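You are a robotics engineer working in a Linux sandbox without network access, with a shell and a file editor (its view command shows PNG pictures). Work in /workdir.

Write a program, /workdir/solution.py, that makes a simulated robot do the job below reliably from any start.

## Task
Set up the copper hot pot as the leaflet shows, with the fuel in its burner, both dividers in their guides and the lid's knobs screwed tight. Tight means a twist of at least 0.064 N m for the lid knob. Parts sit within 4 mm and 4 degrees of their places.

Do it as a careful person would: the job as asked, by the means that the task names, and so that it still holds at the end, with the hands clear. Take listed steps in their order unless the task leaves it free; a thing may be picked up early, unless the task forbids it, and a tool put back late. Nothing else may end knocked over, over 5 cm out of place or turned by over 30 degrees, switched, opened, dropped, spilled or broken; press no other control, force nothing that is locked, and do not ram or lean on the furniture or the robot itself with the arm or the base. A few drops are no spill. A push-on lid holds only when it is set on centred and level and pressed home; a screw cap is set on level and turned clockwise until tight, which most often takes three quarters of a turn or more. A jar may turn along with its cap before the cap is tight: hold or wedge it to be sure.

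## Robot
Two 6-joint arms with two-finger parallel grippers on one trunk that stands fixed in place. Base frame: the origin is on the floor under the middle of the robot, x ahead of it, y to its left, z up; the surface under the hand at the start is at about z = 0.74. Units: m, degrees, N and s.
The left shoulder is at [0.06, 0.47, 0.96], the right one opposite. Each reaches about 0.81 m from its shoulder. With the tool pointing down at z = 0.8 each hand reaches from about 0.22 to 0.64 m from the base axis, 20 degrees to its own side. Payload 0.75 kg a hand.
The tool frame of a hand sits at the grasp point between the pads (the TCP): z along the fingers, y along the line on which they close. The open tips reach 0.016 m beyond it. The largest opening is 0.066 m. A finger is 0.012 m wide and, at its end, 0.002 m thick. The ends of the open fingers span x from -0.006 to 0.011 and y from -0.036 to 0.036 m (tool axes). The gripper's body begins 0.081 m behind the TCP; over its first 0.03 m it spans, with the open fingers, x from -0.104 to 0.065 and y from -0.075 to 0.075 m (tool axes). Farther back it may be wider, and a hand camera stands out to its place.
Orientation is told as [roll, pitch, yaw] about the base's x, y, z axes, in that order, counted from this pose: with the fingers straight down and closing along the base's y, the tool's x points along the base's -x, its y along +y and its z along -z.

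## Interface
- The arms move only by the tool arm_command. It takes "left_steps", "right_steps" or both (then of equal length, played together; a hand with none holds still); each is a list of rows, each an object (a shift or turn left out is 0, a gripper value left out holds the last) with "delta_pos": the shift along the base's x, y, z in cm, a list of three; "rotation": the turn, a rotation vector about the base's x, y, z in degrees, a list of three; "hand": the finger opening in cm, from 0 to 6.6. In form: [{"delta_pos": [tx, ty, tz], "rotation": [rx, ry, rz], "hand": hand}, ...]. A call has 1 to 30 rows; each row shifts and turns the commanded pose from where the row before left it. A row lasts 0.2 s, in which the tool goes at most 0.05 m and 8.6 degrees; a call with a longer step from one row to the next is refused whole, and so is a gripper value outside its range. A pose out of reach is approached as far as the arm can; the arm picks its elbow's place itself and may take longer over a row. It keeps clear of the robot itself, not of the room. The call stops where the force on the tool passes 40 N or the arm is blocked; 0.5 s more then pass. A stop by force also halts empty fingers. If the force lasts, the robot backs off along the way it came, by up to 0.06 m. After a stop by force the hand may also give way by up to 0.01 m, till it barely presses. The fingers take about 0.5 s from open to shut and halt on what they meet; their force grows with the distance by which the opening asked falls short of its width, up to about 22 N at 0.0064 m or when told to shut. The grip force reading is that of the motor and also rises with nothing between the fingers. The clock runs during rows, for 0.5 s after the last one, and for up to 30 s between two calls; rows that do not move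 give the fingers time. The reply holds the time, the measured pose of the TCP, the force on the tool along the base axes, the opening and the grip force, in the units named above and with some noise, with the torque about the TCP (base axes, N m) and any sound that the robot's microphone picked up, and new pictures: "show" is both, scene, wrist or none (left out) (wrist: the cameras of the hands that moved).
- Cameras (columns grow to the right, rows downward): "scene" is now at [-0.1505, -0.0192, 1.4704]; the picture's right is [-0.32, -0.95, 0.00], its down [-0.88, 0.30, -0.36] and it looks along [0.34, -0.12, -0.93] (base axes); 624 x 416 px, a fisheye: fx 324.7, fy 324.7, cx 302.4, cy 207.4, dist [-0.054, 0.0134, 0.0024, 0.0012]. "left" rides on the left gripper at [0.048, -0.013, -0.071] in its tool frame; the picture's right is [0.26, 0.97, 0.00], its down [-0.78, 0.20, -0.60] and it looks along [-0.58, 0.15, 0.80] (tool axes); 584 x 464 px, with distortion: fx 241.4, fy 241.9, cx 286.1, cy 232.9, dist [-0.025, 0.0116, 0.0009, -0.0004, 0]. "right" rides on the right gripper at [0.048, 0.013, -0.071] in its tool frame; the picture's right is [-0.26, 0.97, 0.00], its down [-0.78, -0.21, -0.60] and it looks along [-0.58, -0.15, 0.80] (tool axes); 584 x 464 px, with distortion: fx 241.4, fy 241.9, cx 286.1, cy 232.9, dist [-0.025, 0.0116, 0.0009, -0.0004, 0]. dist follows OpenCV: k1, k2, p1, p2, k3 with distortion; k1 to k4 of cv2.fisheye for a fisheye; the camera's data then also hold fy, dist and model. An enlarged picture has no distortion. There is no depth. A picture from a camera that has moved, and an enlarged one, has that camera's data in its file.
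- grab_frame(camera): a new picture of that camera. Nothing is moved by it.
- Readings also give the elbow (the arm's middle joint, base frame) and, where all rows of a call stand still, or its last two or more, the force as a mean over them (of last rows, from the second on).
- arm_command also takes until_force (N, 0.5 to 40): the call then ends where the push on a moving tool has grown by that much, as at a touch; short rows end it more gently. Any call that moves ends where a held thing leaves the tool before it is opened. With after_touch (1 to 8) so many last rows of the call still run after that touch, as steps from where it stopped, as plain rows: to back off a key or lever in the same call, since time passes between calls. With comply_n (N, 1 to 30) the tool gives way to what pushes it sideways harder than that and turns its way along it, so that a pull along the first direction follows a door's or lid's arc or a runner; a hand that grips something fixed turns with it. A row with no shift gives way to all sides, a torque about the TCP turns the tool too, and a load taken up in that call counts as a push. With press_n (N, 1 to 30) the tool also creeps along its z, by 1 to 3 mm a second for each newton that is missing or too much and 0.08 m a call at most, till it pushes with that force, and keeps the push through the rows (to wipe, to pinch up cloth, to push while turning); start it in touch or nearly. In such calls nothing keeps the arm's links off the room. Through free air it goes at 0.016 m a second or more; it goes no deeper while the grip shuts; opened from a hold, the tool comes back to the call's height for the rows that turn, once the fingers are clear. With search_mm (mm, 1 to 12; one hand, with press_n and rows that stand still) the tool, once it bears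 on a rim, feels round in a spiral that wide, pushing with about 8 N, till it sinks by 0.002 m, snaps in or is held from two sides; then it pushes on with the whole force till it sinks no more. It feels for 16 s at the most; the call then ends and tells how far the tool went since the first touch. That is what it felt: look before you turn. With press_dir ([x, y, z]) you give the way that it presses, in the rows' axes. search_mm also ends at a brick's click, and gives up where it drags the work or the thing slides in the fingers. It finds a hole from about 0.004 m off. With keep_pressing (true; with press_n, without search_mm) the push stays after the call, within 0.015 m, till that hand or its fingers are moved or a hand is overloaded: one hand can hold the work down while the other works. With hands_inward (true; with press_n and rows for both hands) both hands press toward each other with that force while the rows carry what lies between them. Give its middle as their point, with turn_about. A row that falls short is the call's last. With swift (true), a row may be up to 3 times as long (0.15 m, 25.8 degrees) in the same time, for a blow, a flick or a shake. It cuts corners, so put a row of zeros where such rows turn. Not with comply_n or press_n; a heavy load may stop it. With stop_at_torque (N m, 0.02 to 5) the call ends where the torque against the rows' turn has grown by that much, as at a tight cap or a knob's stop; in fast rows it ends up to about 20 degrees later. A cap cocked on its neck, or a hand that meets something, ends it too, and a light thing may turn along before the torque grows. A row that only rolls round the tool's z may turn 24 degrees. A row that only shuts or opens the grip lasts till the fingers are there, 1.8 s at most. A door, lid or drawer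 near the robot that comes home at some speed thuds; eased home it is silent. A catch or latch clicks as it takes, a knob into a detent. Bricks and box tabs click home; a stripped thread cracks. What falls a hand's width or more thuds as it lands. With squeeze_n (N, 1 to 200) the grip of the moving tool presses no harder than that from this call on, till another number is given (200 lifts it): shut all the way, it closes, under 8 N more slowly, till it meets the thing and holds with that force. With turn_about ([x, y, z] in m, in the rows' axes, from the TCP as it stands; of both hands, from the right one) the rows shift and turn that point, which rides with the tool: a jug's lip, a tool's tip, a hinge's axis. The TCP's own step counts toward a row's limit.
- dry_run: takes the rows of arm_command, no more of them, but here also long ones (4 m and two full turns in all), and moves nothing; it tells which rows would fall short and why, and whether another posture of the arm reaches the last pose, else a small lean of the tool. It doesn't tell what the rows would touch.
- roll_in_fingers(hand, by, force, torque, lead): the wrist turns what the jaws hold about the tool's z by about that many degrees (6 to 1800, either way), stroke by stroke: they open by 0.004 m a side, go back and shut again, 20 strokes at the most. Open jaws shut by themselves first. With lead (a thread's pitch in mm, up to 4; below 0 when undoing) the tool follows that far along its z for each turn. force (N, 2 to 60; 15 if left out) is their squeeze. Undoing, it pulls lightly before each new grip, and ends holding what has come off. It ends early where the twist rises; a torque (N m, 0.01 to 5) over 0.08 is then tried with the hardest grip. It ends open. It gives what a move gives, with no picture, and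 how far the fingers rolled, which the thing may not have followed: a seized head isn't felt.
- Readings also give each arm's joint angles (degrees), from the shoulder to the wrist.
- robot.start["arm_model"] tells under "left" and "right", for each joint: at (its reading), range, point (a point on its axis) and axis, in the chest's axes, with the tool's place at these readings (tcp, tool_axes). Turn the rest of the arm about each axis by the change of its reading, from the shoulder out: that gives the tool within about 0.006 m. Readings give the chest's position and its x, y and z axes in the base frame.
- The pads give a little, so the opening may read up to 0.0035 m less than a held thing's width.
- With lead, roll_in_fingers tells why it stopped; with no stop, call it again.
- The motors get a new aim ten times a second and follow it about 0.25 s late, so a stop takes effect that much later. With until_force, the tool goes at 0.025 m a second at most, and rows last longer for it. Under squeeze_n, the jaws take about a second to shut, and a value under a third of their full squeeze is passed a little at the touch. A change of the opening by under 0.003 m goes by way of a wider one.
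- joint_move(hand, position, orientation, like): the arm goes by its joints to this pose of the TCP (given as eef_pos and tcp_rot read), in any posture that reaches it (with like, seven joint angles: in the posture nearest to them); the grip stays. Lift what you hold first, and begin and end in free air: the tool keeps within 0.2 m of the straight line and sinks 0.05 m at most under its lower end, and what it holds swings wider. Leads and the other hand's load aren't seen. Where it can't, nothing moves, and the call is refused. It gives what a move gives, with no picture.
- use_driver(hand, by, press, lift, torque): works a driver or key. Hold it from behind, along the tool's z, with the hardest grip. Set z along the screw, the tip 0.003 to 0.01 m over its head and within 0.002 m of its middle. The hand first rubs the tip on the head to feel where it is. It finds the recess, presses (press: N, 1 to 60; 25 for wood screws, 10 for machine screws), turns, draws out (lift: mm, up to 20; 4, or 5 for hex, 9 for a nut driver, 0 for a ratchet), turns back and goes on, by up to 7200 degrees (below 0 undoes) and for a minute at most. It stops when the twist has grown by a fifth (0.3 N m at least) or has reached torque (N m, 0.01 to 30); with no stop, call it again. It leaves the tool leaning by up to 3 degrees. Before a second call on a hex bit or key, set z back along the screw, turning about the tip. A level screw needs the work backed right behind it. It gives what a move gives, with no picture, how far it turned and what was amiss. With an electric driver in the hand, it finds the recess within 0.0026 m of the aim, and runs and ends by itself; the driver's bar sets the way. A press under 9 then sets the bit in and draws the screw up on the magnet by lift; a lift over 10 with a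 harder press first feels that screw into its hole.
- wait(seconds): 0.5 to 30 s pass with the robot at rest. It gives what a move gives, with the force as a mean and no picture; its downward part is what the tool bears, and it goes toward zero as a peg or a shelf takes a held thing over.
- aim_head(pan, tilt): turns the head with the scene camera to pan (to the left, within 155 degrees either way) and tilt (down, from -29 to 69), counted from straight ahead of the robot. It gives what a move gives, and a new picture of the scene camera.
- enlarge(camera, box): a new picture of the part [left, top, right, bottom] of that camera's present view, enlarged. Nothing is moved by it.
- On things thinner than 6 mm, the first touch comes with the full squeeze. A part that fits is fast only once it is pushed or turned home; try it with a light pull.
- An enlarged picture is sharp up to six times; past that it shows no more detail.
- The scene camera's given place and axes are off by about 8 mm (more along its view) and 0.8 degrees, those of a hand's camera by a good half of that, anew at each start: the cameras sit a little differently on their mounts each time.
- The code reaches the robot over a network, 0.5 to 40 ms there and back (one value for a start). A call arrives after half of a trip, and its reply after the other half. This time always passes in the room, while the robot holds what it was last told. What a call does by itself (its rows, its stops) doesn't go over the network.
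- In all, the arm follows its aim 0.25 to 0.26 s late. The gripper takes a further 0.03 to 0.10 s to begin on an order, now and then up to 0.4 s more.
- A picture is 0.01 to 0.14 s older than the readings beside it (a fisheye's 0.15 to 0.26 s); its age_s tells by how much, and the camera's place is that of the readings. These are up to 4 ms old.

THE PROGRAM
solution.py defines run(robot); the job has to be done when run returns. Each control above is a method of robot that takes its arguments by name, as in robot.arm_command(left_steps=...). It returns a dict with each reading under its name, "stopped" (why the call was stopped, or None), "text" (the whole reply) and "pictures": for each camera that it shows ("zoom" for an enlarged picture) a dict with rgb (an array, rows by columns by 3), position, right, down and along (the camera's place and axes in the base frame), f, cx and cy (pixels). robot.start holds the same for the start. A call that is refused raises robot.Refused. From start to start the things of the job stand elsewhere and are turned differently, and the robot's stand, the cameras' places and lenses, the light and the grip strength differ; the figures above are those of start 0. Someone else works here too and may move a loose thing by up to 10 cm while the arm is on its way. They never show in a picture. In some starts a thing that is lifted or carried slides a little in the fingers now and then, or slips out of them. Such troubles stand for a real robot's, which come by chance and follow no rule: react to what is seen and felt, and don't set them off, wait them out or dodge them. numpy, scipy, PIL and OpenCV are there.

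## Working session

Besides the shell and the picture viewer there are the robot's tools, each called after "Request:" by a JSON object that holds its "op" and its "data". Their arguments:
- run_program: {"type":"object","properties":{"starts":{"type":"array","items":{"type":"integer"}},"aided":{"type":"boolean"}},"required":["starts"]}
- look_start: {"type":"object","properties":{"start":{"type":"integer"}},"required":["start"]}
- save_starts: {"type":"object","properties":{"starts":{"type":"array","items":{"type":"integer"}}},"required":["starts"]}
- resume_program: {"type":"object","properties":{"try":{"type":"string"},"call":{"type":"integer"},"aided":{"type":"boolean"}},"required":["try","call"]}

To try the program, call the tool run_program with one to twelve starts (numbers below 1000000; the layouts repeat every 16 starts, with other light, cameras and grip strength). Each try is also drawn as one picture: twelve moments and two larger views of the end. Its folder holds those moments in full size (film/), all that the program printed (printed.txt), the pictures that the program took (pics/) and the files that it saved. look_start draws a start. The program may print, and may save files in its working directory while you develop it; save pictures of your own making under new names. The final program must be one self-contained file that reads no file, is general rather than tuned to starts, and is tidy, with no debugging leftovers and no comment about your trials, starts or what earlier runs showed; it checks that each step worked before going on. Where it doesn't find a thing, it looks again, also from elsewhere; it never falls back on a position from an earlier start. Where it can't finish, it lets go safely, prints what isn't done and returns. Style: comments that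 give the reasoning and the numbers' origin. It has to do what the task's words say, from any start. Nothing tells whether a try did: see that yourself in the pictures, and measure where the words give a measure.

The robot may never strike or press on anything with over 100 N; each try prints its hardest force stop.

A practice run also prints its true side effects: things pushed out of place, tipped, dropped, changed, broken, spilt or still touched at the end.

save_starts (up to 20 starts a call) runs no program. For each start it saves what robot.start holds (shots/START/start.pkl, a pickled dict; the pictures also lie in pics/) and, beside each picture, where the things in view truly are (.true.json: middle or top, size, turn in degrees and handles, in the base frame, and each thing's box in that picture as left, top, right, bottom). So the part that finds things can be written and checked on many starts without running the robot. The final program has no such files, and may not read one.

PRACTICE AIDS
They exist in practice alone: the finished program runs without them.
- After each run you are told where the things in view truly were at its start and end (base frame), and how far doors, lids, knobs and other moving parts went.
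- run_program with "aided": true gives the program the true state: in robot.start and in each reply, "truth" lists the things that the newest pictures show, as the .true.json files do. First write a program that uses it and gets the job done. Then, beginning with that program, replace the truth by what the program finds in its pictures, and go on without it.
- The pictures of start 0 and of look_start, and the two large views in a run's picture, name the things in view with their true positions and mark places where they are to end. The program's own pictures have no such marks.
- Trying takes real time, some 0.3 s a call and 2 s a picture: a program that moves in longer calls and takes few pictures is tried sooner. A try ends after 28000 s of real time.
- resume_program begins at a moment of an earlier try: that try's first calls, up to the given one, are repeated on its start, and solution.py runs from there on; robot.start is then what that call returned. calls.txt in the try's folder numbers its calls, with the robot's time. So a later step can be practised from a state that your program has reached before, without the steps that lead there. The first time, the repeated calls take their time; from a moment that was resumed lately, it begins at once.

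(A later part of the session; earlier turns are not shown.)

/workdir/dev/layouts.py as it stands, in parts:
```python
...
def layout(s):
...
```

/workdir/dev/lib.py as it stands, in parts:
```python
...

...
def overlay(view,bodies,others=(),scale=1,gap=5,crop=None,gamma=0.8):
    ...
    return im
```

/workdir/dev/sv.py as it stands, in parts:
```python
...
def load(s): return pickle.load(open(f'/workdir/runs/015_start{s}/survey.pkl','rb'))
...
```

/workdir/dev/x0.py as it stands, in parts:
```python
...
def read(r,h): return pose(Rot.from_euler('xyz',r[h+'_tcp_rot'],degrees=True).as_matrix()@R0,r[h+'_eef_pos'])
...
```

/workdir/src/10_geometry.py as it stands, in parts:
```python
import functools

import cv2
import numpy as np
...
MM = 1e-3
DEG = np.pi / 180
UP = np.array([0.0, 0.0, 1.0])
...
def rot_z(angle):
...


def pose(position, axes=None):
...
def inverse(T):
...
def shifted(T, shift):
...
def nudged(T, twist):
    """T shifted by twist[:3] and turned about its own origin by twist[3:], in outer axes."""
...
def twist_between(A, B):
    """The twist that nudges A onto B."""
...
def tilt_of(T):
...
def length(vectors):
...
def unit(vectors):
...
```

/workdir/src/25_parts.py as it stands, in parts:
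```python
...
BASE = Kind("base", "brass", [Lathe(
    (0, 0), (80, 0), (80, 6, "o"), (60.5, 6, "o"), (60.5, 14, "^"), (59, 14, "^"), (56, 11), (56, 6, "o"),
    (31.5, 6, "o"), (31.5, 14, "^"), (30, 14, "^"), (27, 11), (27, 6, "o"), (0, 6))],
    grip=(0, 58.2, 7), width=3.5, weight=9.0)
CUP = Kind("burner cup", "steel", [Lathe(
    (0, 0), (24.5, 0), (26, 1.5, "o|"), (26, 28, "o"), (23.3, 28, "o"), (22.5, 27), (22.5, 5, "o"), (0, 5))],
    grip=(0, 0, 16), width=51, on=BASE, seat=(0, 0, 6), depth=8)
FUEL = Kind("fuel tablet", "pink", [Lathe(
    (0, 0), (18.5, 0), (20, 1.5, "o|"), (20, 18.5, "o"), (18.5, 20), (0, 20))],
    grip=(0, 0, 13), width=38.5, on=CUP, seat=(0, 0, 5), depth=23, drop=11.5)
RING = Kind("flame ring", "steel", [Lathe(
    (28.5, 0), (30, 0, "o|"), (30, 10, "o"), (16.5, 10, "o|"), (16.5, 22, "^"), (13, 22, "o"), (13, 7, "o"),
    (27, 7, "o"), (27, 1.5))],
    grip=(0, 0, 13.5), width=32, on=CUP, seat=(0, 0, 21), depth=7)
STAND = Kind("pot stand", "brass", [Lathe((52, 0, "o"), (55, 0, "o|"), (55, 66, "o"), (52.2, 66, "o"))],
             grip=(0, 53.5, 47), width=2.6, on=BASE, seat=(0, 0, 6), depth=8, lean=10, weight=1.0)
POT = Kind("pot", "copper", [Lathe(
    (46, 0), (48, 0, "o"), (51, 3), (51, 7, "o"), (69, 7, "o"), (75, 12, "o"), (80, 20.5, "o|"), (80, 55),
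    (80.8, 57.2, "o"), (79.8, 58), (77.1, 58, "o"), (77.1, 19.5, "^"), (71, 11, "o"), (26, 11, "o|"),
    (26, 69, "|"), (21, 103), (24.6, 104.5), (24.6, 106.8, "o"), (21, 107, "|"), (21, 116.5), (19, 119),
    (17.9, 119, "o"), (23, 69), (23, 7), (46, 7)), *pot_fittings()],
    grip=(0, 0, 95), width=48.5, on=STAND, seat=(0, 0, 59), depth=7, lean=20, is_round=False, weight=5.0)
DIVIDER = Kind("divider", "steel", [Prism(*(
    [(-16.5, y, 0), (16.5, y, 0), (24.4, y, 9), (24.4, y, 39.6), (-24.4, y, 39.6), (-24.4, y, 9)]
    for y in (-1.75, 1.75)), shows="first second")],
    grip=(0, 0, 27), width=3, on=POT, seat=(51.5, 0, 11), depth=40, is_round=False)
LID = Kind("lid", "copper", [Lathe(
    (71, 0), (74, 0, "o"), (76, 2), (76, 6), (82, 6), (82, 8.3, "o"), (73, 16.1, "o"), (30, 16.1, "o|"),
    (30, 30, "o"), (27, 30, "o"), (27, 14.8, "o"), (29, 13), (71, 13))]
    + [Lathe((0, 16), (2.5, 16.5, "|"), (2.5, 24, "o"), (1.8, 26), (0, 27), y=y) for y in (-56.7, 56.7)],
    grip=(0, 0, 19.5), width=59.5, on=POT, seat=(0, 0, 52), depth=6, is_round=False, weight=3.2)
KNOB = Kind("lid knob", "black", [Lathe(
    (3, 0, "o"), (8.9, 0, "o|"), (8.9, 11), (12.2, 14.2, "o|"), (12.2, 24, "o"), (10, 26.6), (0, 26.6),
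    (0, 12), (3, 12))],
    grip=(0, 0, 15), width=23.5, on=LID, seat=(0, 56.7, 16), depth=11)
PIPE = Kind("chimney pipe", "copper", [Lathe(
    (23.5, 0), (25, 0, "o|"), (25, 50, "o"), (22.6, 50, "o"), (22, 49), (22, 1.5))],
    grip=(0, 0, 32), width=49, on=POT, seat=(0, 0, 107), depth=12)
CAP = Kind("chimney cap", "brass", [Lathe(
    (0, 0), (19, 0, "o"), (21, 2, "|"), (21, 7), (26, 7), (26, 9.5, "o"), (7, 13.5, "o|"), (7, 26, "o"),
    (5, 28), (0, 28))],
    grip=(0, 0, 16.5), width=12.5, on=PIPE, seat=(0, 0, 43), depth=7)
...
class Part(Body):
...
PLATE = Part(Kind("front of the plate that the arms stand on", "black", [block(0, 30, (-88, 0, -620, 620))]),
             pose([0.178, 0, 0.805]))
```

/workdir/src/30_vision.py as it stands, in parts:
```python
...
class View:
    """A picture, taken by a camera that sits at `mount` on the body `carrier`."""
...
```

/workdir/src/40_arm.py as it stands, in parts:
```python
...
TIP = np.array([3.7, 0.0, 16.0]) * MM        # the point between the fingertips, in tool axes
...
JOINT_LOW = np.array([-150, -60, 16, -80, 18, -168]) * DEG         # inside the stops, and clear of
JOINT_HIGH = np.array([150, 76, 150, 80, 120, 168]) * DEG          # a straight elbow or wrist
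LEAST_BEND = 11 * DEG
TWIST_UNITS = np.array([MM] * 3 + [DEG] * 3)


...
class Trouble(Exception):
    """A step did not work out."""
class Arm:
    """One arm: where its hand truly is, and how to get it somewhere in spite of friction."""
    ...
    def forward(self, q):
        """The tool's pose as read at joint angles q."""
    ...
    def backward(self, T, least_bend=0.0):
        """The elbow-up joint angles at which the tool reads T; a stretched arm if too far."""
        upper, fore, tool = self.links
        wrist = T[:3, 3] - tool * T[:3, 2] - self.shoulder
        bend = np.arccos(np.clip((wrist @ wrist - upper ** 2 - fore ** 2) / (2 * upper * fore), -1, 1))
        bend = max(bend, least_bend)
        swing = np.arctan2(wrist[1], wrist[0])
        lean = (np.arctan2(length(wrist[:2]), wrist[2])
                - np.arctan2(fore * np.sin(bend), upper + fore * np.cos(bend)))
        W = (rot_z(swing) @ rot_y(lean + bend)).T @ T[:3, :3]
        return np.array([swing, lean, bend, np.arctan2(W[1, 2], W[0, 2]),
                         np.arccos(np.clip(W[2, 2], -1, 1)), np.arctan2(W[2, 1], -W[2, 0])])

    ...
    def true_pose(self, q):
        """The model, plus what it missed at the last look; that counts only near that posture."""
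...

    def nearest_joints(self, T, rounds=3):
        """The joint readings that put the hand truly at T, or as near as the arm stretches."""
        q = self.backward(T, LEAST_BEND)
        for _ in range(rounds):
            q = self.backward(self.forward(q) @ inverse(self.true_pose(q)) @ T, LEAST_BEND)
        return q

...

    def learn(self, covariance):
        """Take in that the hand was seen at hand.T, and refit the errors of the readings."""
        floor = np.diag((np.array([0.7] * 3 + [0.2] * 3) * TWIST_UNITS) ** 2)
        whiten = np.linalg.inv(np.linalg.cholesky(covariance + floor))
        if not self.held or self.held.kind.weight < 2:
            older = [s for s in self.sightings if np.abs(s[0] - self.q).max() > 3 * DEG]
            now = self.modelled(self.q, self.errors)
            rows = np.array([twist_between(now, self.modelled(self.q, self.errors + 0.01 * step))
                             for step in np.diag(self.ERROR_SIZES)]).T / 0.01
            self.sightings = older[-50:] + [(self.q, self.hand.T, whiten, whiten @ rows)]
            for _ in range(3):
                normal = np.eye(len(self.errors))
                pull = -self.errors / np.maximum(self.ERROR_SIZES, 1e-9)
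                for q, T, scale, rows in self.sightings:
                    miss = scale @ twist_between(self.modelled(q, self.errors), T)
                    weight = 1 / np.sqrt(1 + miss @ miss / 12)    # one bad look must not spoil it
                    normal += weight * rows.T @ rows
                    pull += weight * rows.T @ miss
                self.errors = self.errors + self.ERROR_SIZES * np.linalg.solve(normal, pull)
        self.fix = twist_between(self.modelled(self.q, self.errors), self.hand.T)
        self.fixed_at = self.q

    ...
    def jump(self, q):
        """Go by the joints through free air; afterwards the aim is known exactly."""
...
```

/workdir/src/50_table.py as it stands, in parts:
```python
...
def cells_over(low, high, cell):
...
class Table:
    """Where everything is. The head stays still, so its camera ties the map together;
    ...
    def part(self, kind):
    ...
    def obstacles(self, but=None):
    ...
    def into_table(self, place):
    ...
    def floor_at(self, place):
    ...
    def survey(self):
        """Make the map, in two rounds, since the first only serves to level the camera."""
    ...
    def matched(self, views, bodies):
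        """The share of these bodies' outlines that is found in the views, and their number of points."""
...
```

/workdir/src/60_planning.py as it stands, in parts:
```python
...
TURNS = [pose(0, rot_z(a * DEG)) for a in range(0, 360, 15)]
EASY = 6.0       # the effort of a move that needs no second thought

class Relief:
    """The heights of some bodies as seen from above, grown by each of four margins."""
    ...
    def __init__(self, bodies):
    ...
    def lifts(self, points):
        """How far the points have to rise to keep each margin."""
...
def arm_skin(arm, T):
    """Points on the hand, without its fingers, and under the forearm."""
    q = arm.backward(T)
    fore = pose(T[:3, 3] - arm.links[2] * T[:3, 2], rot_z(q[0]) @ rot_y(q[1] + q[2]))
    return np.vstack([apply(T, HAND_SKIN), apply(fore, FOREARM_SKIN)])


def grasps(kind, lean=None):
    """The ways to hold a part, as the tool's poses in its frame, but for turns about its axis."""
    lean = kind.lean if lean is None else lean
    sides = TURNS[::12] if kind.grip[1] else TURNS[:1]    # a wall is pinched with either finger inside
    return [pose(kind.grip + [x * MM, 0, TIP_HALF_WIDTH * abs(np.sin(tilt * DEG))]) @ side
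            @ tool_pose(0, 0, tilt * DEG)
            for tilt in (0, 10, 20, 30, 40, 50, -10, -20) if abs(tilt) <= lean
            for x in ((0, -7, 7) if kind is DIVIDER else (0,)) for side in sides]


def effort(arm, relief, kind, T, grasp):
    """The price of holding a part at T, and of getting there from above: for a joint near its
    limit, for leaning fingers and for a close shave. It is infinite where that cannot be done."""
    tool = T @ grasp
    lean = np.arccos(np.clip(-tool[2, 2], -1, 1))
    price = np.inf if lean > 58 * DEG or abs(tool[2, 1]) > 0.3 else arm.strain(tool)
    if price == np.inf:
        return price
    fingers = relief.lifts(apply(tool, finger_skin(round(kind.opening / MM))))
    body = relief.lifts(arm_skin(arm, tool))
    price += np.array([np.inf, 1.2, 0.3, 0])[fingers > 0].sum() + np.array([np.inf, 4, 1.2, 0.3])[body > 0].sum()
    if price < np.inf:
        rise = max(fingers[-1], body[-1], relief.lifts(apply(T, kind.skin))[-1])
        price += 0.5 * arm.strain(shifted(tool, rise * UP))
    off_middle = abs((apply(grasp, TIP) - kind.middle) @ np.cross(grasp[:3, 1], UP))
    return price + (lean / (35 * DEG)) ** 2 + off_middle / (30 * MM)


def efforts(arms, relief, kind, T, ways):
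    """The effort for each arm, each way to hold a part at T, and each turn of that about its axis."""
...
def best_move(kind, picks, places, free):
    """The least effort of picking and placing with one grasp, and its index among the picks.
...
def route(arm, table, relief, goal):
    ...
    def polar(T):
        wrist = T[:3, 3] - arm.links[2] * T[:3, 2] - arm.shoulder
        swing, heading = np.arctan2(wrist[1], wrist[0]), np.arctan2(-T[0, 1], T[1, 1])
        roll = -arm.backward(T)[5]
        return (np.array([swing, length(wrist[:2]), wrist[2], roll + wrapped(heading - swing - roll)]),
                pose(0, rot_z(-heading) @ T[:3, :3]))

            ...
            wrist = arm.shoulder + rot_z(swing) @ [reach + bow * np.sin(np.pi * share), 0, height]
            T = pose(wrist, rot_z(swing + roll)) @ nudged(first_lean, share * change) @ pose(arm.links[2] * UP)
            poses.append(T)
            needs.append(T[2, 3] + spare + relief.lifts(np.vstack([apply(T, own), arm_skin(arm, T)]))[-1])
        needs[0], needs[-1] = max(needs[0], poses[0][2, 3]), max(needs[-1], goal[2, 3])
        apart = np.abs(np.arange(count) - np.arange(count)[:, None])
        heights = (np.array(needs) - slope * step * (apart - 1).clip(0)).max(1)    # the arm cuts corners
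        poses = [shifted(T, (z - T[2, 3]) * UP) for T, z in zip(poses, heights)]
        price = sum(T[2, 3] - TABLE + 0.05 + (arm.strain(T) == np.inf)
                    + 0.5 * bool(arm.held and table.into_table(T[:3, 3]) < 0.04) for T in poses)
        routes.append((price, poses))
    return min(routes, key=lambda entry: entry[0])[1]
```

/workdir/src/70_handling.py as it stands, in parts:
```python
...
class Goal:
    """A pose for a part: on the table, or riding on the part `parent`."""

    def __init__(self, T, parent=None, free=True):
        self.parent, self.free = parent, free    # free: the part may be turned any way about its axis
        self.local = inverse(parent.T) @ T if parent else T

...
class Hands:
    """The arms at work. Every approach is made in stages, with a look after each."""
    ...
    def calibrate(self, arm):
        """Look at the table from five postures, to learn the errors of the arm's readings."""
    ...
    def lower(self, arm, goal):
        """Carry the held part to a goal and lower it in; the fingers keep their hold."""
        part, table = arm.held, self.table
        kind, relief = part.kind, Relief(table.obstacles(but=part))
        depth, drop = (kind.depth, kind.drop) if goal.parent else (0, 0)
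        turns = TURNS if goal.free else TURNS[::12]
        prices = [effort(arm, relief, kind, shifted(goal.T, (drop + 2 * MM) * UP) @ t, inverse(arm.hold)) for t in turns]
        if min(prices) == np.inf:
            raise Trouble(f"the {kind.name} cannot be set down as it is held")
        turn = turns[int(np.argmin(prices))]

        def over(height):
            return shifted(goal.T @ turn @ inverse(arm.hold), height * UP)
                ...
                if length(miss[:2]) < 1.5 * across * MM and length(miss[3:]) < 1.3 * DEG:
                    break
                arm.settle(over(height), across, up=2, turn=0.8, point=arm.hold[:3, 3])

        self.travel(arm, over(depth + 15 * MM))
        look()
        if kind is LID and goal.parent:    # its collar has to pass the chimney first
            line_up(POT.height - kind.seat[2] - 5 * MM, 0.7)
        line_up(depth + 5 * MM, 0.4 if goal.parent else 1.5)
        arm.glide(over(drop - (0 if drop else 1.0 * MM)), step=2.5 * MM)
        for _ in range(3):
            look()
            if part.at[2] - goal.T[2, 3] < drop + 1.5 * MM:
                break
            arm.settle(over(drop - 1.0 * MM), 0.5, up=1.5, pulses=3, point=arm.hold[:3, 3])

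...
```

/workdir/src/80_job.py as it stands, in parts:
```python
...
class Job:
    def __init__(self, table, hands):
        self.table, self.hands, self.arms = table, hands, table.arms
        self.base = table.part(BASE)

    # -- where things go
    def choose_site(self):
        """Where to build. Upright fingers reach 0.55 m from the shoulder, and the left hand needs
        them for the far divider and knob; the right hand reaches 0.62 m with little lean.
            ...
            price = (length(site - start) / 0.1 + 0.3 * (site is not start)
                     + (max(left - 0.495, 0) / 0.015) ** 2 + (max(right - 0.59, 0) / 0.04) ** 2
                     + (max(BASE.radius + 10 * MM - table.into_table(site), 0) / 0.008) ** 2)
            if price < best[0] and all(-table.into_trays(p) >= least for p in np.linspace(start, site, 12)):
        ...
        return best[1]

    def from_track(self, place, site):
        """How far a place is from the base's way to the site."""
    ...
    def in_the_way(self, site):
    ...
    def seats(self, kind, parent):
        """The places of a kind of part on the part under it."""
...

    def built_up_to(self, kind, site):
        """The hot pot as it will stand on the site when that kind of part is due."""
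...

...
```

View /workdir/pics/m.png

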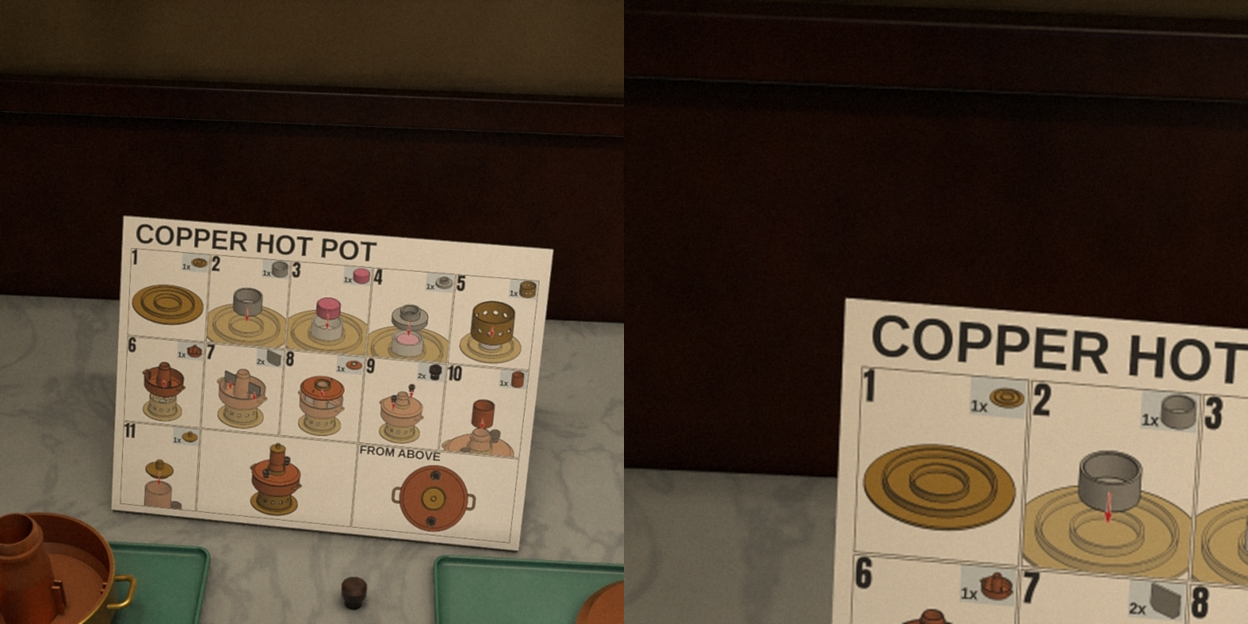

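```bash
cd /workdir; python3 - <<'EOF'
p='/workdir/src/80_job.py'; s=open(p).read()
s=s[:s.index("    def built_up_to(")]
s=s.replace("self.base = table.part(BASE)\n","self.base, self.site = table.part(BASE), None\n")
s+='''    def scene_when_due(self, part):
        """The part that this one goes on, and all else that will stand about when its turn comes."""
        earlier = LEAFLET_ORDER[:LEAFLET_ORDER.index(part.kind)]
        stack = {BASE: self.base if self.base.seated else Part(BASE, pose(self.site))}
        for kind in earlier[1:]:
            real = self.table.part(kind)
            stack[kind] = real if real.seated else Part(kind, self.seats(kind, stack[kind.on])[0])
        others = [b for b in self.table.obstacles(but=part) if b.kind not in earlier]
        return stack[part.kind.on], Relief(others + list(stack.values()))

    def free_seat(self, part, parent):
        """Of two seats the farther comes first, while the way to it is open."""
        taken = [p.at for p in self.table.known if p.kind is part.kind and p.seated]
        free = [T for T in self.seats(part.kind, parent) if all(length(T[:3, 3] - at) > 0.03 for at in taken)]
        T = max(free, key=lambda T: T[0, 3] + (length(T[:3, 3] - part.at) < 0.02))
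        return Goal(T, parent, is_seat=True, free=part.kind.is_round)

    def free_spots(self, part, relief):
        """Flat, open places on the table and trays, clear of the base's way; handy ones first."""
        table, kind, spots = self.table, part.kind, []

        def price(place):
            reach = min(length((place - arm.shoulder)[:2]) for arm in self.arms)
            return (length((place - part.at)[:2]) + 2 * max(reach - 0.48, 0) + 2 * max(0.33 - reach, 0)
                    + 3 * max(0.18 - length(place - self.site), 0) * (kind not in (CUP, FUEL, RING)))

        for place in sorted(cells_over(*AREA, 0.02), key=price):
            if (table.into_table(place) > kind.radius + 25 * MM
                    and self.from_track(place, self.site) > kind.radius + 20 * MM
                    and all(length(place - spot) > 45 * MM for spot in spots)
                    and relief.lifts(kind.skin + table.floor_at(place))[2] < 11 * MM):
                spots.append(place)
                yield Goal(pose(table.floor_at(place)))

    # -- how they get there

    def plan(self, part, must_move=False):
        """The next move of a part: (price of its whole way, arm, grasp, goal). The goal is its
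        seat, or a stop on the way where it can be taken up again, by either hand, more easily."""
        kind, ways = part.kind, grasps(part.kind)
        parent, later = self.scene_when_due(part)

        def rate(relief, T):
            return efforts(self.arms, relief, kind, T, ways)

        def best(picks, targets):
            price, (arm, way, turn), goal = min(((*best_move(kind, picks, places, goal.free), goal)
                                                 for goal, places in targets), key=lambda move: move[0])
            return price, self.arms[arm], TURNS[turn] @ ways[way], goal

        seat = self.free_seat(part, parent)
        targets = [(seat, rate(later, shifted(seat.T, kind.drop * UP)))]
        if kind is KNOB:    # only upright fingers can screw it on; leaning ones can leave it on the lid
            targets[0][1][:, 1:] = np.inf
            for turn in TURNS[3::6]:
                stop = Goal(parent.T @ turn @ pose(KNOB.seat), parent)
                there = rate(later, stop.T)
                targets.append((stop, there + best(there, targets[:1])[0] + 1))
        move = best(rate(later, part.T), targets)
        if must_move or move[0] > min(places.min() for _, places in targets) + EASY:
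            now, tried = Relief(self.table.obstacles(but=part)), 0
            picks = rate(now, part.T)
            move = (np.inf,) + move[1:] if must_move else move
            for stop in self.free_spots(part, now) if picks.min() < np.inf and kind is not DIVIDER else ():
                onward = best(rate(later, stop.T), targets)[0] + 2 + 3 * length(stop.T[:3, 3] - part.at)
                move = min(move, best(picks, [(stop, rate(now, stop.T) + onward)]), key=lambda m: m[0])
                tried += 1
                if tried >= (8 if move[0] < np.inf else 40):
                    break
        if move[0] == np.inf:
            raise Trouble(f"no hand can get the {kind.name} to its place")
        return move

    def move(self, part, price, arm, grasp, goal):
        self.hands.pick(arm, part, grasp)
        self.hands.place(arm, goal)
        part.seated = goal.is_seat

    def pull_base(self):
        """Pull the base one stretch toward the site, by the leading point of its outer ring;
        held anywhere else it swivels."""
        base, ways = self.base, grasps(BASE)
        relief, shift = Relief(self.table.obstacles(but=base)), (self.site - base.at) * [1, 1, 0]
        base.T = base.anchor = pose(base.at, rot_z(np.arctan2(shift[1], shift[0]) - 90 * DEG))
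        pulls = []
        for stretch in (0.11, 0.07, 0.04):
            pull = shift / np.ceil(length(shift) / stretch)
            for arm, way, turn in itertools.product(self.arms, ways, (0, 1, -1)):
                price = max(effort(arm, relief, BASE, shifted(base.T, s * pull) @ TURNS[turn], way)
                            for s in np.linspace(0, 1, 6))
                pulls.append((price + abs(turn) - 20 * length(pull), arm, TURNS[turn] @ way, pull))
        price, arm, grasp, pull = min(pulls, key=lambda p: p[0])
        if price == np.inf:
            raise Trouble("no hand can pull the base within reach")
        self.hands.drag(arm, base, grasp, pull)

    def step(self, part):
        """Do the next thing that leads to this part being in its place."""
        if part is self.base:
            self.site = self.choose_site()
            if length((self.site - part.at)[:2]) < 8 * MM:
                part.seated = True
            elif blockers := self.in_the_way(self.site):
                self.move(blockers[0], *self.plan(blockers[0], must_move=True))
            else:
                self.pull_base()
            return
        if part.kind is STAND:    # from here on the hot pot is tall: clear away what it would shut in
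            for late in self.table.known:
                if late.kind in (KNOB, PIPE, CAP):
                    move = self.plan(late)
                    if not move[-1].parent:
                        return self.move(late, *move)
        self.move(part, *self.plan(part))
'''
open(p,'w').write(s)
p='/workdir/src/70_handling.py'; s=open(p).read()
s=s.replace('''    def __init__(self, T, parent=None, free=True):
        self.parent, self.free = parent, free    # free: the part may be turned any way about its axis
''','''    def __init__(self, T, parent=None, is_seat=False, free=True):
        self.parent, self.is_seat = parent, is_seat
        self.free = free    # the part may be turned any way about its axis
''')
s=s.replace("if goal.parent else (0, 0)","if goal.is_seat else (0, 0)").replace("0.4 if goal.parent else","0.4 if goal.is_seat else")
open(p,'w').write(s)
p='/workdir/src/10_geometry.py'; s=open(p).read()
s=s.replace("import functools\n","import functools\nimport itertools\n")
open(p,'w').write(s)
p='/workdir/src/60_planning.py'; s=open(p).read()
s=s.replace("EASY = 6.0 ","EASY = 3.0 ")
open(p,'w').write(s)
EOF
cat > dev/t_plan.py <<'EOF'
from layouts import *
def desc(T): return '%d/%d'%(round(np.arctan2(-T[0,1],T[1,1])/DEG),round(np.arcsin(-T[2,0])/DEG))
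class FH:
    def pick(s,arm,part,grasp): s.part=part; s.out+=' %s%s(%s)'%(arm.side[0].upper(),part.kind.name.split()[-1],desc(part.T@grasp))
    def place(s,arm,goal): s.part.T=goal.T; s.out+='' if goal.is_seat else '>lid' if goal.parent else '>(%.2f,%.2f)'%tuple(goal.T[:2,3])
    def drag(s,arm,part,grasp,pull): s.out+=' %sdrag%.0f(%s)'%(arm.side[0].upper(),length(pull)/MM,desc(part.T@grasp)); part.T=shifted(part.T,pull)
for s in range(int(sys.argv[1]),int(sys.argv[2])):
    T=layout(s); H=FH(); H.out=''; J=Job(T,H); t=time.time()
    def mv(part,price,arm,grasp,goal): H.pick(arm,part,grasp); H.place(arm,goal); part.seated=goal.is_seat; H.out+='%.1f'%price
    J.move=mv
    try:
        for k in range(30):
            p=next((p for p in T.parts if not p.seated),None)
            if p is None: break
            J.step(p)
    except Trouble as e: H.out+=' FAIL '+str(e)
    print(s,H.out,'%.0fs'%(time.time()-t),flush=True)
EOF
cd dev; export OMP_NUM_THREADS=1 OPENBLAS_NUM_THREADS=1; python3 t_plan.py 0 8 > /tmp/a & python3 t_plan.py 8 16 > /tmp/b; wait; cat /tmp/a /tmp/b
```

```text
0  Ldrag55(-112/10) Rcup(120/10)0.6 Rtablet(5/-10)1.9 Rring(103/10)0.5 Lstand(-76/0)0.1 Lpot(-75/0)0.0 Ldivider(-90/10)0.9 Ldivider(-90/0)1.9 Rlid(75/10)0.5 Rknob(33/30)>lid2.9 Lknob(-118/0)0.0 Rknob(9/10)>lid1.2 Lknob(-118/0)0.0 Rpipe(-45/10)0.8 Rcap(-21/-20)1.3 22s
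1  Lcup(-113/0)>(0.31,0.19)2.8 Ldrag75(-77/0) Ldrag71(-78/0) Lcup(-45/0)0.4 Rtablet(-13/10)1.7 Rring(4/10)0.5 Lstand(-60/0)0.0 Lpot(-60/0)0.0 Ldivider(-90/10)0.9 Ldivider(-90/0)1.9 Rlid(77/20)1.0 Rknob(-6/0)>lid1.0 Lknob(-115/0)0.0 Rknob(49/0)>lid1.3 Lknob(-115/0)0.0 Rpipe(-83/20)1.4 Rcap(120/20)1.2 26s
2  Ldrag87(-84/0) Lcup(-33/20)1.6 Rtablet(112/10)1.8 Rring(4/10)0.5 Lknob(-48/0)>(0.43,0.23)2.6 Lstand(41/0)0.1 Lpot(-61/0)0.0 Ldivider(-90/10)1.2 Ldivider(-90/0)2.0 Rlid(75/10)0.9 Lknob(0/0)0.0 Rknob(83/0)>lid1.3 Lknob(-116/0)0.0 Rpipe(75/20)1.0 Rcap(122/20)1.3 19s
3  Ldrag36(24/0) Rcup(123/10)0.6 Rtablet(78/-10)2.2 Rring(9/10)0.5 Lstand(37/0)0.1 Lpot(-64/0)0.0 Ldivider(-94/10)1.1 Ldivider(-94/0)2.0 Rlid(75/10)0.6 Rknob(13/0)>lid1.1 Lknob(-117/0)0.0 Rknob(9/40)>lid5.4 Lknob(-87/0)0.0 Rpipe(69/20)1.1 Rcap(-18/-20)1.4 25s
4  Rcup(21/0)>(0.35,-0.09)2.8 Ltablet(-105/0)>(0.29,0.17)3.9 Ldrag62(-86/0) Ldrag57(-87/0) Rcup(105/10)0.5 Ltablet(-60/0)1.6 Rring(0/10)0.5 Lstand(45/0)0.0 Lpot(-60/0)0.0 Ldivider(-90/10)0.8 Ldivider(-90/0)1.9 Rlid(75/20)1.0 Rknob(10/0)>lid1.0 Lknob(-115/0)0.0 Lknob(-34/30)>lid3.3 Lknob(-115/0)0.0 Rpipe(-30/20)1.1 Rcap(63/20)0.9 31s
5  Lcup(-22/0)>(0.37,0.21)2.9 Ldrag74(-72/0) Ldrag72(-73/0) Lcup(-60/0)0.3 Rtablet(35/10)1.7 Rring(-2/10)0.5 Lstand(61/0)0.0 Lpot(-64/0)0.0 Ldivider(-94/10)1.0 Ldivider(-94/0)1.9 Rlid(75/20)1.0 Rknob(32/20)>lid1.7 Lknob(-115/0)0.0 Rknob(-18/0)>lid1.0 Lknob(-115/0)0.0 Rpipe(-30/20)1.1 Rcap(93/20)1.3 25s
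6  Lpipe(-113/0)>(0.49,0.23)2.7 Ldrag104(-82/30) Ldrag56(-95/10) Ldrag57(-93/0) Rcup(26/30)2.6 Rtablet(-27/-10)1.9 Rring(-10/10)0.5 Lstand(-66/0)0.0 Lpot(-67/0)0.0 Ldivider(-81/10)0.6 FAIL no hand can get the divider to its place 19s
7  Lpipe(-113/0)>(0.45,0.27)2.8 Ldrag93(-80/0) Ldrag94(-81/0) Rcup(3/10)0.5 Rtablet(-18/10)1.9 Rring(0/10)0.5 Lstand(-60/0)0.0 Lpot(-60/0)0.0 Ldivider(-90/-10)2.1 Ldivider(-90/0)2.2 Rlid(75/10)0.9 Rknob(11/10)>lid1.2 Lknob(-116/0)0.0 Rknob(19/30)>lid2.8 Lknob(-116/0)0.0 Lpipe(0/0)0.0 Rcap(104/20)1.1 23s
8  Lcup(-109/0)>(0.45,0.27)3.0 Ltablet(-51/-10)>(0.33,0.37)4.6 Ldrag92(-82/10) Ldrag94(-81/0) Lcup(15/0)0.3 Ltablet(-60/-10)1.7 Rring(-13/10)0.5 Lstand(52/0)0.1 Lpot(-58/0)0.0 Ldivider(-88/10)0.9 Ldivider(-88/0)1.9 Rlid(75/20)1.0 Rknob(39/20)>lid2.3 Lknob(-116/0)0.0 Rknob(32/20)>lid1.7 Lknob(-116/0)0.0 Rpipe(-41/20)1.0 Rcap(-81/20)1.6 28s
9  Rcup(84/0)>(0.35,-0.09)2.7 Ldrag80(-85/0) Ldrag81(-84/0) Rcup(105/10)0.5 Rtablet(-15/10)1.8 Rring(2/10)0.5 Lstand(54/0)0.0 Lpot(-62/0)0.0 Ldivider(-92/10)0.9 Ldivider(-92/0)1.9 Rlid(75/10)0.8 Rknob(26/0)>lid1.0 Lknob(-116/0)0.0 Rknob(100/20)>lid1.7 Lknob(-116/0)0.0 Rpipe(119/20)1.2 Rcap(70/20)1.1 21s
10  Lknob(-104/0)>(0.39,0.23)2.6 Ldrag87(-96/0) Rcup(-66/10)1.1 Rtablet(-18/10)1.9 Rring(-5/10)0.5 Lstand(-66/0)0.1 Lpot(-77/0)0.0 Ldivider(-92/10)1.1 Ldivider(-92/0)1.9 Rlid(75/10)0.8 Lknob(15/0)0.0 Lknob(-23/30)>lid2.9 Lknob(-116/0)0.0 Rpipe(-3/20)0.7 Rcap(77/20)1.3 22s
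11  Lcup(-42/0)>(0.51,0.31)2.8 Ltablet(-103/0)>(0.33,0.23)4.2 Ldrag85(-77/0) Ldrag84(-75/0) Lcup(0/0)0.3 Ltablet(-45/0)1.7 Rring(73/20)1.8 Lstand(-47/0)0.0 Lpot(-51/0)0.0 Ldivider(-92/10)0.8 Ldivider(-92/-10)1.5 Rlid(75/30)2.0 Rknob(62/10)>lid1.5 Lknob(-109/0)0.0 Rknob(116/20)>lid2.0 Lknob(-109/0)0.0 Rpipe(-66/30)2.5 Rcap(21/50)6.8 30s
12  Lring(-56/0)>(0.41,0.33)3.2 Ldrag69(-76/0) Ldrag71(-78/-10) Lcup(-90/0)0.3 Rtablet(55/-20)2.9 Lring(-90/0)0.4 Lstand(55/0)0.1 Lpot(-57/0)0.0 Ldivider(-87/10)1.3 Ldivider(-87/-10)1.3 Rlid(75/20)1.3 Rknob(175/10)>lid1.7 Lknob(-115/0)0.0 Rknob(40/10)>lid1.2 Lknob(-115/0)0.0 Rpipe(-80/30)2.4 Rcap(134/30)2.3 23s
13  Lring(-105/0)>(0.49,0.23)2.9 Ldrag82(-104/10) Ldrag84(-105/0) Rcup(-19/20)1.1 Rtablet(121/20)2.7 Lring(15/0)0.3 Lstand(-53/0)0.0 Lpot(-67/0)0.0 Ldivider(-97/10)0.7 Ldivider(-97/0)1.9 Rlid(35/20)1.4 Rknob(35/20)>lid1.7 Lknob(-112/0)0.0 Rknob(-35/10)>lid1.3 Lknob(-112/0)0.0 Rpipe(108/20)1.7 Rcap(108/30)2.4 19s
14  Lring(-42/0)>(0.45,0.25)3.0 Ldrag72(-79/0) Ldrag64(-82/0) Rcup(99/10)0.5 Rtablet(-18/10)1.8 Lring(0/0)0.3 Lstand(47/0)0.0 Lpot(-8/0)0.0 Ldivider(-88/10)0.9 Ldivider(-88/0)1.9 Rlid(75/20)1.0 Rknob(48/0)>lid1.0 Lknob(-115/0)0.0 Lknob(-48/30)>lid2.9 Lknob(-115/0)0.0 Rpipe(-41/20)1.1 Rcap(-81/20)1.3 20s
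15  Lpipe(-104/0)>(0.39,0.27)2.7 Ldrag61(-74/0) Ldrag80(-70/0) Lcup(-60/0)0.4 Rtablet(120/10)1.9 Rring(0/10)0.5 Lstand(-62/0)0.1 Lpot(-3/0)0.0 Ldivider(-92/10)1.2 Ldivider(-92/0)2.1 Rlid(75/10)0.7 Rknob(49/0)>lid1.1 Lknob(-116/0)0.0 Rknob(4/0)>lid1.0 Lknob(-116/0)0.0 Lpipe(-30/0)0.0 Rcap(96/20)1.3 21s
```

```bash
cd /workdir; python3 - <<'EOF'
p='/workdir/src/40_arm.py'; s=open(p).read()
a=s.index("    def nearest_joints"); b=s.index("    def learn(")
s=s[:a]+'''    def wrist(self, T):
        return T[:3, 3] - self.links[2] * T[:3, 2] - self.shoulder

    def nearest_joints(self, T, rounds=3, give=GIVE):
        """The joint readings that put the hand truly at T. Where the arm is too short for that,
        the fingers lean outward by up to `give`, and beyond that it falls short."""
        q = self.backward(T, LEAST_BEND)
        for _ in range(rounds):
            read = self.forward(q) @ inverse(self.true_pose(q)) @ T
            wrist = self.wrist(read)
            missing = length(wrist) - self.links[:2].sum() * np.cos(JOINT_LOW[2] / 2 + DEG)
            if missing > 0:
                lever = np.cross(read[:3, 2], unit(wrist)) * (self.links[2] + TIP[2])
                lean = unit(lever) * min(missing / length(lever), give)
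                read = nudged(read @ pose(TIP), np.r_[0, 0, 0, lean]) @ pose(-TIP)
            q = self.backward(read, LEAST_BEND)
        return q

    def strain(self, T, give=0.0):
        """How awkward it is to hold the hand at T: 1 near a joint's limit, infinite past it."""
        if length(self.wrist(T)) > self.links[:2].sum() + 0.04:
            return np.inf
        q = self.nearest_joints(T, 1, give)
        room = np.minimum(q - JOINT_LOW, JOINT_HIGH - q) / (np.array([10, 10, 22, 70, 30, 110]) * DEG)
        return np.inf if room.min() < 0 else float((np.clip(1 - room, 0, 1) ** 2).sum())

'''+s[b:]
s=s.replace("        wrist = T[:3, 3] - tool * T[:3, 2] - self.shoulder\n","        wrist = self.wrist(T)\n").replace("upper, fore, tool = self.links\n","upper, fore, _ = self.links\n")
s=s.replace("LEAST_BEND = 11 * DEG\n","LEAST_BEND = 11 * DEG\nGIVE = 5 * DEG\n")
open(p,'w').write(s)
p='/workdir/src/60_planning.py'; s=open(p).read()
s=s.replace("0.5 * arm.strain(shifted(tool, rise * UP))","0.7 * arm.strain(shifted(tool, rise * UP), 0.7 * GIVE)")
s=s.replace("(arm.strain(T) == np.inf)","(arm.strain(T, GIVE) == np.inf)").replace("wrist = T[:3, 3] - arm.links[2] * T[:3, 2] - arm.shoulder","wrist = arm.wrist(T)")
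s=s.replace("pose(T[:3, 3] - arm.links[2] * T[:3, 2], rot_z","pose(arm.shoulder + arm.wrist(T), rot_z")
s=s.replace("40, 50, -10","40, 50, 60, -10").replace("58 * DEG","63 * DEG")
open(p,'w').write(s)
p='/workdir/src/25_parts.py'; s=open(p).read()
s=s.replace("lean=50","lean=60")
open(p,'w').write(s)
p='/workdir/src/80_job.py'; s=open(p).read()
s=s.replace("BASE.radius + 10 * MM - table.into_table","BASE.radius + 6 * MM - table.into_table").replace("0) / 0.015) ** 2","0) / 0.01) ** 2")
s+='''
    def work(self):
        for _ in range(40):
            part = next((p for p in self.table.parts if not p.seated), None)
            if part is None:
                return
            self.step(part)


def prepare(robot):
    arms = [Arm(robot, side) for side in ("left", "right")]
    for arm in arms:
        arm.jump(arm.rest)
    table = Table(robot, arms)
    table.survey()
    hands = Hands(table)
    for arm in arms[::-1]:
        hands.calibrate(arm)
    return Job(table, hands)


def run(robot):
    prepare(robot).work()
'''
open(p,'w').write(s)
EOF
cat > dev/harness.py <<'EOF'
"""dev wrapper: logging, overlays, state snapshots for resume"""
import os
os.environ['OMP_NUM_THREADS']='1'
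import lib, traceback
from lib import *
from PIL import Image
cv2.setNumThreads(1)
KN={'base':BASE,'cup':CUP,'tablet':FUEL,'ring':RING,'stand':STAND,'pot':POT,'divider':DIVIDER,'lid':LID,'pipe':PIPE,'cap':CAP,'knob':KNOB}
def nm(p): return p.kind.name.split()[-1] if p else '-'
def f1(v,u=MM): return '['+' '.join('%.1f'%x for x in np.asarray(v)/u)+']'
class Spy:
    def __init__(s,r): s.r=r; s.start=r.start; s.Refused=r.Refused; s.n=0; s.truth=None; s.t=r.start['t']; s.log=open('log.txt','w',buffering=1); s.t0=time.time()
    def __getattr__(s,k):
        f=getattr(s.r,k)
        def g(**kw):
            rep=f(**kw); s.n+=1; s.t=rep.get('t',s.t)
            if rep.get('truth'): s.truth=rep['truth']
            snd=[l for l in rep['text'].split('\n') if 'sound' in l.lower() or 'heard' in l.lower()]
            if snd or rep.get('stopped'): L('   !!',snd,rep.get('stopped'))
            return rep
        return g
R=None
def L(*a): print('%d'%R.n,*a,file=R.log)
SHARED={k:v for k,v in vars(lib).items() if isinstance(v,Kind) or v is PLATE}
class P(pickle.Pickler):
    def persistent_id(s,o): return 'R' if o is R else next((k for k,v in SHARED.items() if v is o),None) if isinstance(o,(Kind,Part)) else None
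class U(pickle.Unpickler):
    def persistent_load(s,k): return R if k=='R' else SHARED[k]
def load_state(f):
    n,job=U(open(f,'rb')).load()
    for p in job.table.parts: p.solids=p.kind.solids
    return n,job
def snapshot(job):
    rep=R.wait(seconds=0.5); P(open('state_%04d_%.1f.pkl'%(R.n,rep['t']),'wb')).dump((R.n,job))
def true_of(p):
    c=[t for t in R.truth or [] if KN.get(t['name'].split()[-1]) is p.kind]
    return min(c,key=lambda t:length(np.array(t['centre'])-p.centre)) if c else None
def wrap(cls,name,before=None,after=None):
    if not hasattr(cls,name): return
    f=getattr(cls,name)
    def g(self,*a,**k):
        c=before(self,*a,**k) if before else None; out=None
        try: out=f(self,*a,**k); return out
        finally:
            if after: after(c,out,self,*a,**k)
    setattr(cls,name,g)
VIEWS=[]
_vi=View.__init__
def vi(s,*a): _vi(s,*a); VIEWS.append(s); del VIEWS[:-2]
View.__init__=vi
def look_b(T,arm,target=None,with_head=False,doubtful=None,**k): VIEWS.clear(); return arm.hand.T@pose(TIP),arm.hold,target.T if target else None
def look_a(c,out,T,arm,target=None,with_head=False,doubtful=None,**k):
    views=list(VIEWS); d=twist_between(c[0],arm.hand.T@pose(TIP)); s='   look hand%s %.1fd'%(f1(d[:3]),length(d[3:])/DEG)
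    M=lambda p:'/'.join('%.2f'%T.matched([v],[p])[0] for v in views)
    if target: s+=' | %s m%s d%s'%(nm(target),M(target),f1(target.at-c[2][:3,3]))
    p=arm.held or doubtful
    if p:
        s+=' | %s m%s tilt%.1f'%(nm(p),M(p),tilt_of(p.T)/DEG)
        if arm.held: d=twist_between(c[1],arm.hold); s+=' dh%s %.1fd'%(f1(d[:3]),length(d[3:])/DEG)
        if target and target is not p:
            s+=' rel%s'%f1(p.centre-target.centre); a,b=true_of(p),true_of(target)
            if a and b: s+=' err%s tt%s'%(f1(p.centre-target.centre-np.array(a['centre'])+b['centre']),a['tilt'])
    L(s)
    near=[b for b in T.known if length(b.at-arm.hand.at)<.25]
    ims=[overlay(v,near,T.screens) for v in views]
    if ims:
        h=max(i.shape[0] for i in ims); Image.fromarray(np.hstack([np.pad(i,((0,h-i.shape[0]),(0,0),(0,0))) for i in ims])).save('look_%04d.jpg'%R.n,quality=88)
wrap(Table,'look',look_b,look_a)
def settle_a(c,out,arm,T,*a,point=TIP,**k):
    d=twist_between(T@pose(point),arm.hand.T@pose(point))
    if R.n>c or not out: L('   settle',out,R.n-c,f1(d[:3]),'%.1fd'%(length(d[3:])/DEG))
wrap(Arm,'settle',lambda *a,**k:R.n,settle_a)
wrap(Arm,'grip',None,lambda c,o,arm,op,*a,**k:L('   grip %.1f -> %.1f'%(op/MM,arm.opening/MM)))
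def desc(T): return '%d/%d'%(round(np.arctan2(-T[0,1],T[1,1])/DEG),round(np.arcsin(-T[2,0])/DEG))
wrap(Hands,'take_hold',lambda H,arm,part,grasp,*a,**k:L('  take',arm.side,nm(part),f1(part.at),desc(part.T@grasp)))
wrap(Hands,'lower',lambda H,arm,goal,*a,**k:L('  lower',nm(arm.held),'on',nm(goal.parent),goal.is_seat,f1(goal.T[:3,3])))
def step_b(J,part): snapshot(J); L('STEP',nm(part),'t=%.0f real=%.0f'%(R.t,time.time()-R.t0))
wrap(Job,'step',step_b)
_ti=Trouble.__init__
def ti(s,*a): _ti(s,*a); R and L('TROUBLE',*a)
Trouble.__init__=ti
def begin(robot):
    global R
    R=Spy(robot)
    if robot.start['t']>0:
        f=sorted(glob.glob('/workdir/runs/*/state_*_%.1f.pkl'%robot.start['t']))[-1]; R.n,job=load_state(f); print('resumed',f); return R,job
    return R,None
def run(robot):
    R,job=begin(robot)
    try: job.work() if job else lib.run(R)
    except Exception: print(traceback.format_exc()[-900:]); L(traceback.format_exc())
    print('calls',R.n,'real %.0f s'%(time.time()-R.t0))
EOF
cat > dev/solution_dev.py <<'EOF'
import sys; sys.path.insert(0,'/workdir/dev')
from harness import run
EOF
cp dev/solution_dev.py solution.py; cd dev; export OMP_NUM_THREADS=1 OPENBLAS_NUM_THREADS=1; python3 t_plan.py 6 7 & python3 t_plan.py 11 12; wait; python3 -c "import harness"; df -h /workdir | tail -1
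```

```text
6  Lpipe(-113/0)>(0.49,0.23)2.7 Rdrag75(85/40) Ldrag77(-96/10) Ldrag76(-97/0) Rcup(26/30)2.7 Rtablet(-27/-10)2.0 Rring(-10/10)0.5 Lstand(-66/0)0.0 Lpot(-67/0)0.0 Ldivider(-81/10)0.6 Ldivider(-81/0)2.8 Rlid(75/10)0.5 Rknob(15/20)>lid2.0 Lknob(-117/0)0.3 Rknob(22/0)0.5 Lpipe(0/0)0.0 Rcap(107/20)1.0 28s
11  Lcup(-42/0)>(0.51,0.31)2.8 Ltablet(-103/-10)>(0.33,0.23)4.2 Ldrag88(-77/0) Ldrag89(-76/0) Lcup(0/0)0.3 Ltablet(0/-10)1.7 Rring(73/20)1.4 Lstand(-47/0)0.0 Lpot(-51/0)0.0 Ldivider(-92/10)0.8 Ldivider(-92/-10)1.4 Rlid(75/30)2.0 Rknob(62/10)>lid1.4 Lknob(-110/0)0.0 Rknob(116/20)>lid2.1 Lknob(-110/0)0.0 Rpipe(-66/30)2.6 Rcap(21/50)7.2 35s
/dev/vda        252G  2.3G   79G   3% /
```

Request:
{"op": "run_program", "data": {"starts": [0,5], "aided": true}}

```text
start 0: the program ran to its end; ended at 520 s after 375 calls; force stops 0; side effects: none; picture: runs/016_start0/film.png
truly, at the start (base frame, m): hot pot base middle [0.374, 0.026, 0.747], turned -11.0 degrees; burner cup middle [0.306, -0.128, 0.759], turned -90.0 degrees; fuel tablet middle [0.292, -0.196, 0.755], turned -70.0 degrees; flame ring middle [0.378, -0.147, 0.756], turned -2.0 degrees; pot stand middle [0.316, 0.381, 0.778], turned -1.0 degrees; copper pot middle [0.493, 0.29, 0.804], turned -90.0 degrees; broth divider middle [0.292, 0.211, 0.765], turned -90.0 degrees; broth divider middle [0.348, 0.211, 0.765], turned -90.0 degrees; copper lid middle [0.494, -0.295, 0.76], turned -90.0 degrees; chimney pipe middle [0.316, -0.282, 0.77], turned -90.0 degrees; chimney cap middle [0.33, -0.477, 0.754], turned 174.0 degrees; lid knob middle [0.536, -0.008, 0.753], turned -102.0 degrees; lid knob middle [0.633, -0.305, 0.753], turned 144.0 degrees; burner tray middle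 [0.426, -0.24, 0.746], turned -90.0 degrees; pot tray middle [0.421, 0.291, 0.748], turned -90.0 degrees; hot pot leaflet middle [0.721, 0.031, 0.873], turned -94.0 degrees
truly, at the end (base frame, m): hot pot base middle [0.31, 0.055, 0.747], turned -12.0 degrees; burner cup middle [0.31, 0.054, 0.76], turned -15.0 degrees; flame ring middle [0.31, 0.054, 0.778], turned 85.0 degrees; pot stand middle [0.311, 0.055, 0.779], turned 77.0 degrees; copper pot middle [0.311, 0.054, 0.864], turned -103.0 degrees; broth divider middle [0.292, 0.211, 0.765], turned -90.0 degrees; broth divider middle [0.323, 0.104, 0.837], turned -102.0 degrees; copper lid middle [0.494, -0.295, 0.76], turned -90.0 degrees; chimney pipe middle [0.316, -0.282, 0.77], turned -90.0 degrees; chimney cap middle [0.33, -0.477, 0.754], turned 174.0 degrees; lid knob middle [0.536, -0.008, 0.753], turned -102.0 degrees; lid knob middle [0.633, -0.305, 0.753], turned 144.0 degrees; pot tray middle [0.421, 0.291, 0.748], turned -90.0 degrees
^^^^^^^^^^^^^
  File "/workdir/src/80_job.py", line 156, in step
    self.move(part, *self.plan(part))
    ~~~~~~~~~^^^^^^^^^^^^^^^^^^^^^^^^
  File "/workdir/src/80_job.py", line 117, in move
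    self.hands.pick(arm, part, grasp)
    ~~~~~~~~~~~~~~~^^^^^^^^^^^^^^^^^^
  File "/workdir/src/70_handling.py", line 74, in pick
    self.take_hold(arm, part, grasp)
    ~~~~~~~~~~~~~~^^^^^^^^^^^^^^^^^^
  File "/workdir/dev/harness.py", line 43, in g
    try: out=f(self,*a,**k); return out
             ~^^^^^^^^^^^^^
  File "/workdir/src/70_handling.py", line 57, in take_hold
    table.look(arm, part)
    ~~~~~~~~~~^^^^^^^^^^^
  File "/workdir/dev/harness.py", line 43, in g
    try: out=f(self,*a,**k); return out
             ~^^^^^^^^^^^^^
  File "/workdir/src/50_table.py", line 247, in look
    raise Moved(f"the {target.kind.name} is not where it was")
lib.Moved: the divider is not where it was

calls 375 real 568 s

start 5: the program ran to its end; ended at 92 s after 38 calls; force stops 0; side effects: none; picture: runs/016_start5/film.png
truly, at the start (base frame, m): hot pot base middle [0.48, 0.106, 0.747], turned -77.0 degrees; burner cup middle [0.318, 0.044, 0.754], turned -22.0 degrees; fuel tablet middle [0.526, -0.1, 0.755], turned 140.0 degrees; flame ring middle [0.386, -0.089, 0.756], turned 88.0 degrees; pot stand middle [0.353, 0.487, 0.778], turned 136.0 degrees; copper pot middle [0.527, 0.391, 0.804], turned -94.0 degrees; broth divider middle [0.321, 0.326, 0.765], turned -94.0 degrees; broth divider middle [0.377, 0.322, 0.765], turned -94.0 degrees; copper lid middle [0.544, -0.245, 0.76], turned -90.0 degrees; chimney pipe middle [0.366, -0.232, 0.77], turned -90.0 degrees; chimney cap middle [0.425, -0.426, 0.754], turned -57.0 degrees; lid knob middle [0.588, -0.133, 0.758], turned -163.0 degrees; lid knob middle [0.431, -0.201, 0.758], turned -63.0 degrees; burner tray middle [0.476, -0.19, 0.746], turned -90.0 degrees; pot tray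 middle [0.455, 0.397, 0.748], turned -94.0 degrees
truly, at the end (base frame, m): hot pot base middle [0.48, 0.106, 0.747], turned -77.0 degrees; burner cup middle [0.371, 0.027, 0.754], turned -23.0 degrees; fuel tablet middle [0.526, -0.1, 0.755], turned 140.0 degrees; flame ring middle [0.386, -0.089, 0.756], turned 88.0 degrees; pot stand middle [0.353, 0.487, 0.778], turned 136.0 degrees; copper pot middle [0.527, 0.391, 0.804], turned -94.0 degrees; broth divider middle [0.321, 0.326, 0.765], turned -94.0 degrees; broth divider middle [0.377, 0.322, 0.765], turned -94.0 degrees; copper lid middle [0.544, -0.245, 0.76], turned -90.0 degrees; chimney pipe middle [0.366, -0.232, 0.77], turned -90.0 degrees; chimney cap middle [0.425, -0.426, 0.754], turned -57.0 degrees; lid knob middle [0.588, -0.133, 0.758], turned -163.0 degrees; lid knob middle [0.431, -0.201, 0.758], turned -63.0 degrees; burner tray middle [0.476, -0.19, 0.746], turned -90.0 degrees; pot tray middle [0.455, 0.397, 0.748], turned -94.0 degrees
p
    self.move(blockers[0], *self.plan(blockers[0], must_move=True))
    ~~~~~~~~~^^^^^^^^^^^^^^^^^^^^^^^^^^^^^^^^^^^^^^^^^^^^^^^^^^^^^^
  File "/workdir/src/80_job.py", line 117, in move
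    self.hands.pick(arm, part, grasp)
    ~~~~~~~~~~~~~~~^^^^^^^^^^^^^^^^^^
  File "/workdir/src/70_handling.py", line 74, in pick
    self.take_hold(arm, part, grasp)
    ~~~~~~~~~~~~~~^^^^^^^^^^^^^^^^^^
  File "/workdir/dev/harness.py", line 43, in g
    try: out=f(self,*a,**k); return out
             ~^^^^^^^^^^^^^
  File "/workdir/src/70_handling.py", line 52, in take_hold
    table.look(arm, part)
    ~~~~~~~~~~^^^^^^^^^^^
  File "/workdir/dev/harness.py", line 43, in g
    try: out=f(self,*a,**k); return out
             ~^^^^^^^^^^^^^
  File "/workdir/src/50_table.py", line 247, in look
    raise Moved(f"the {target.kind.name} is not where it was")
lib.Moved: the burner cup is not where it was

calls 38 real 117 s
```

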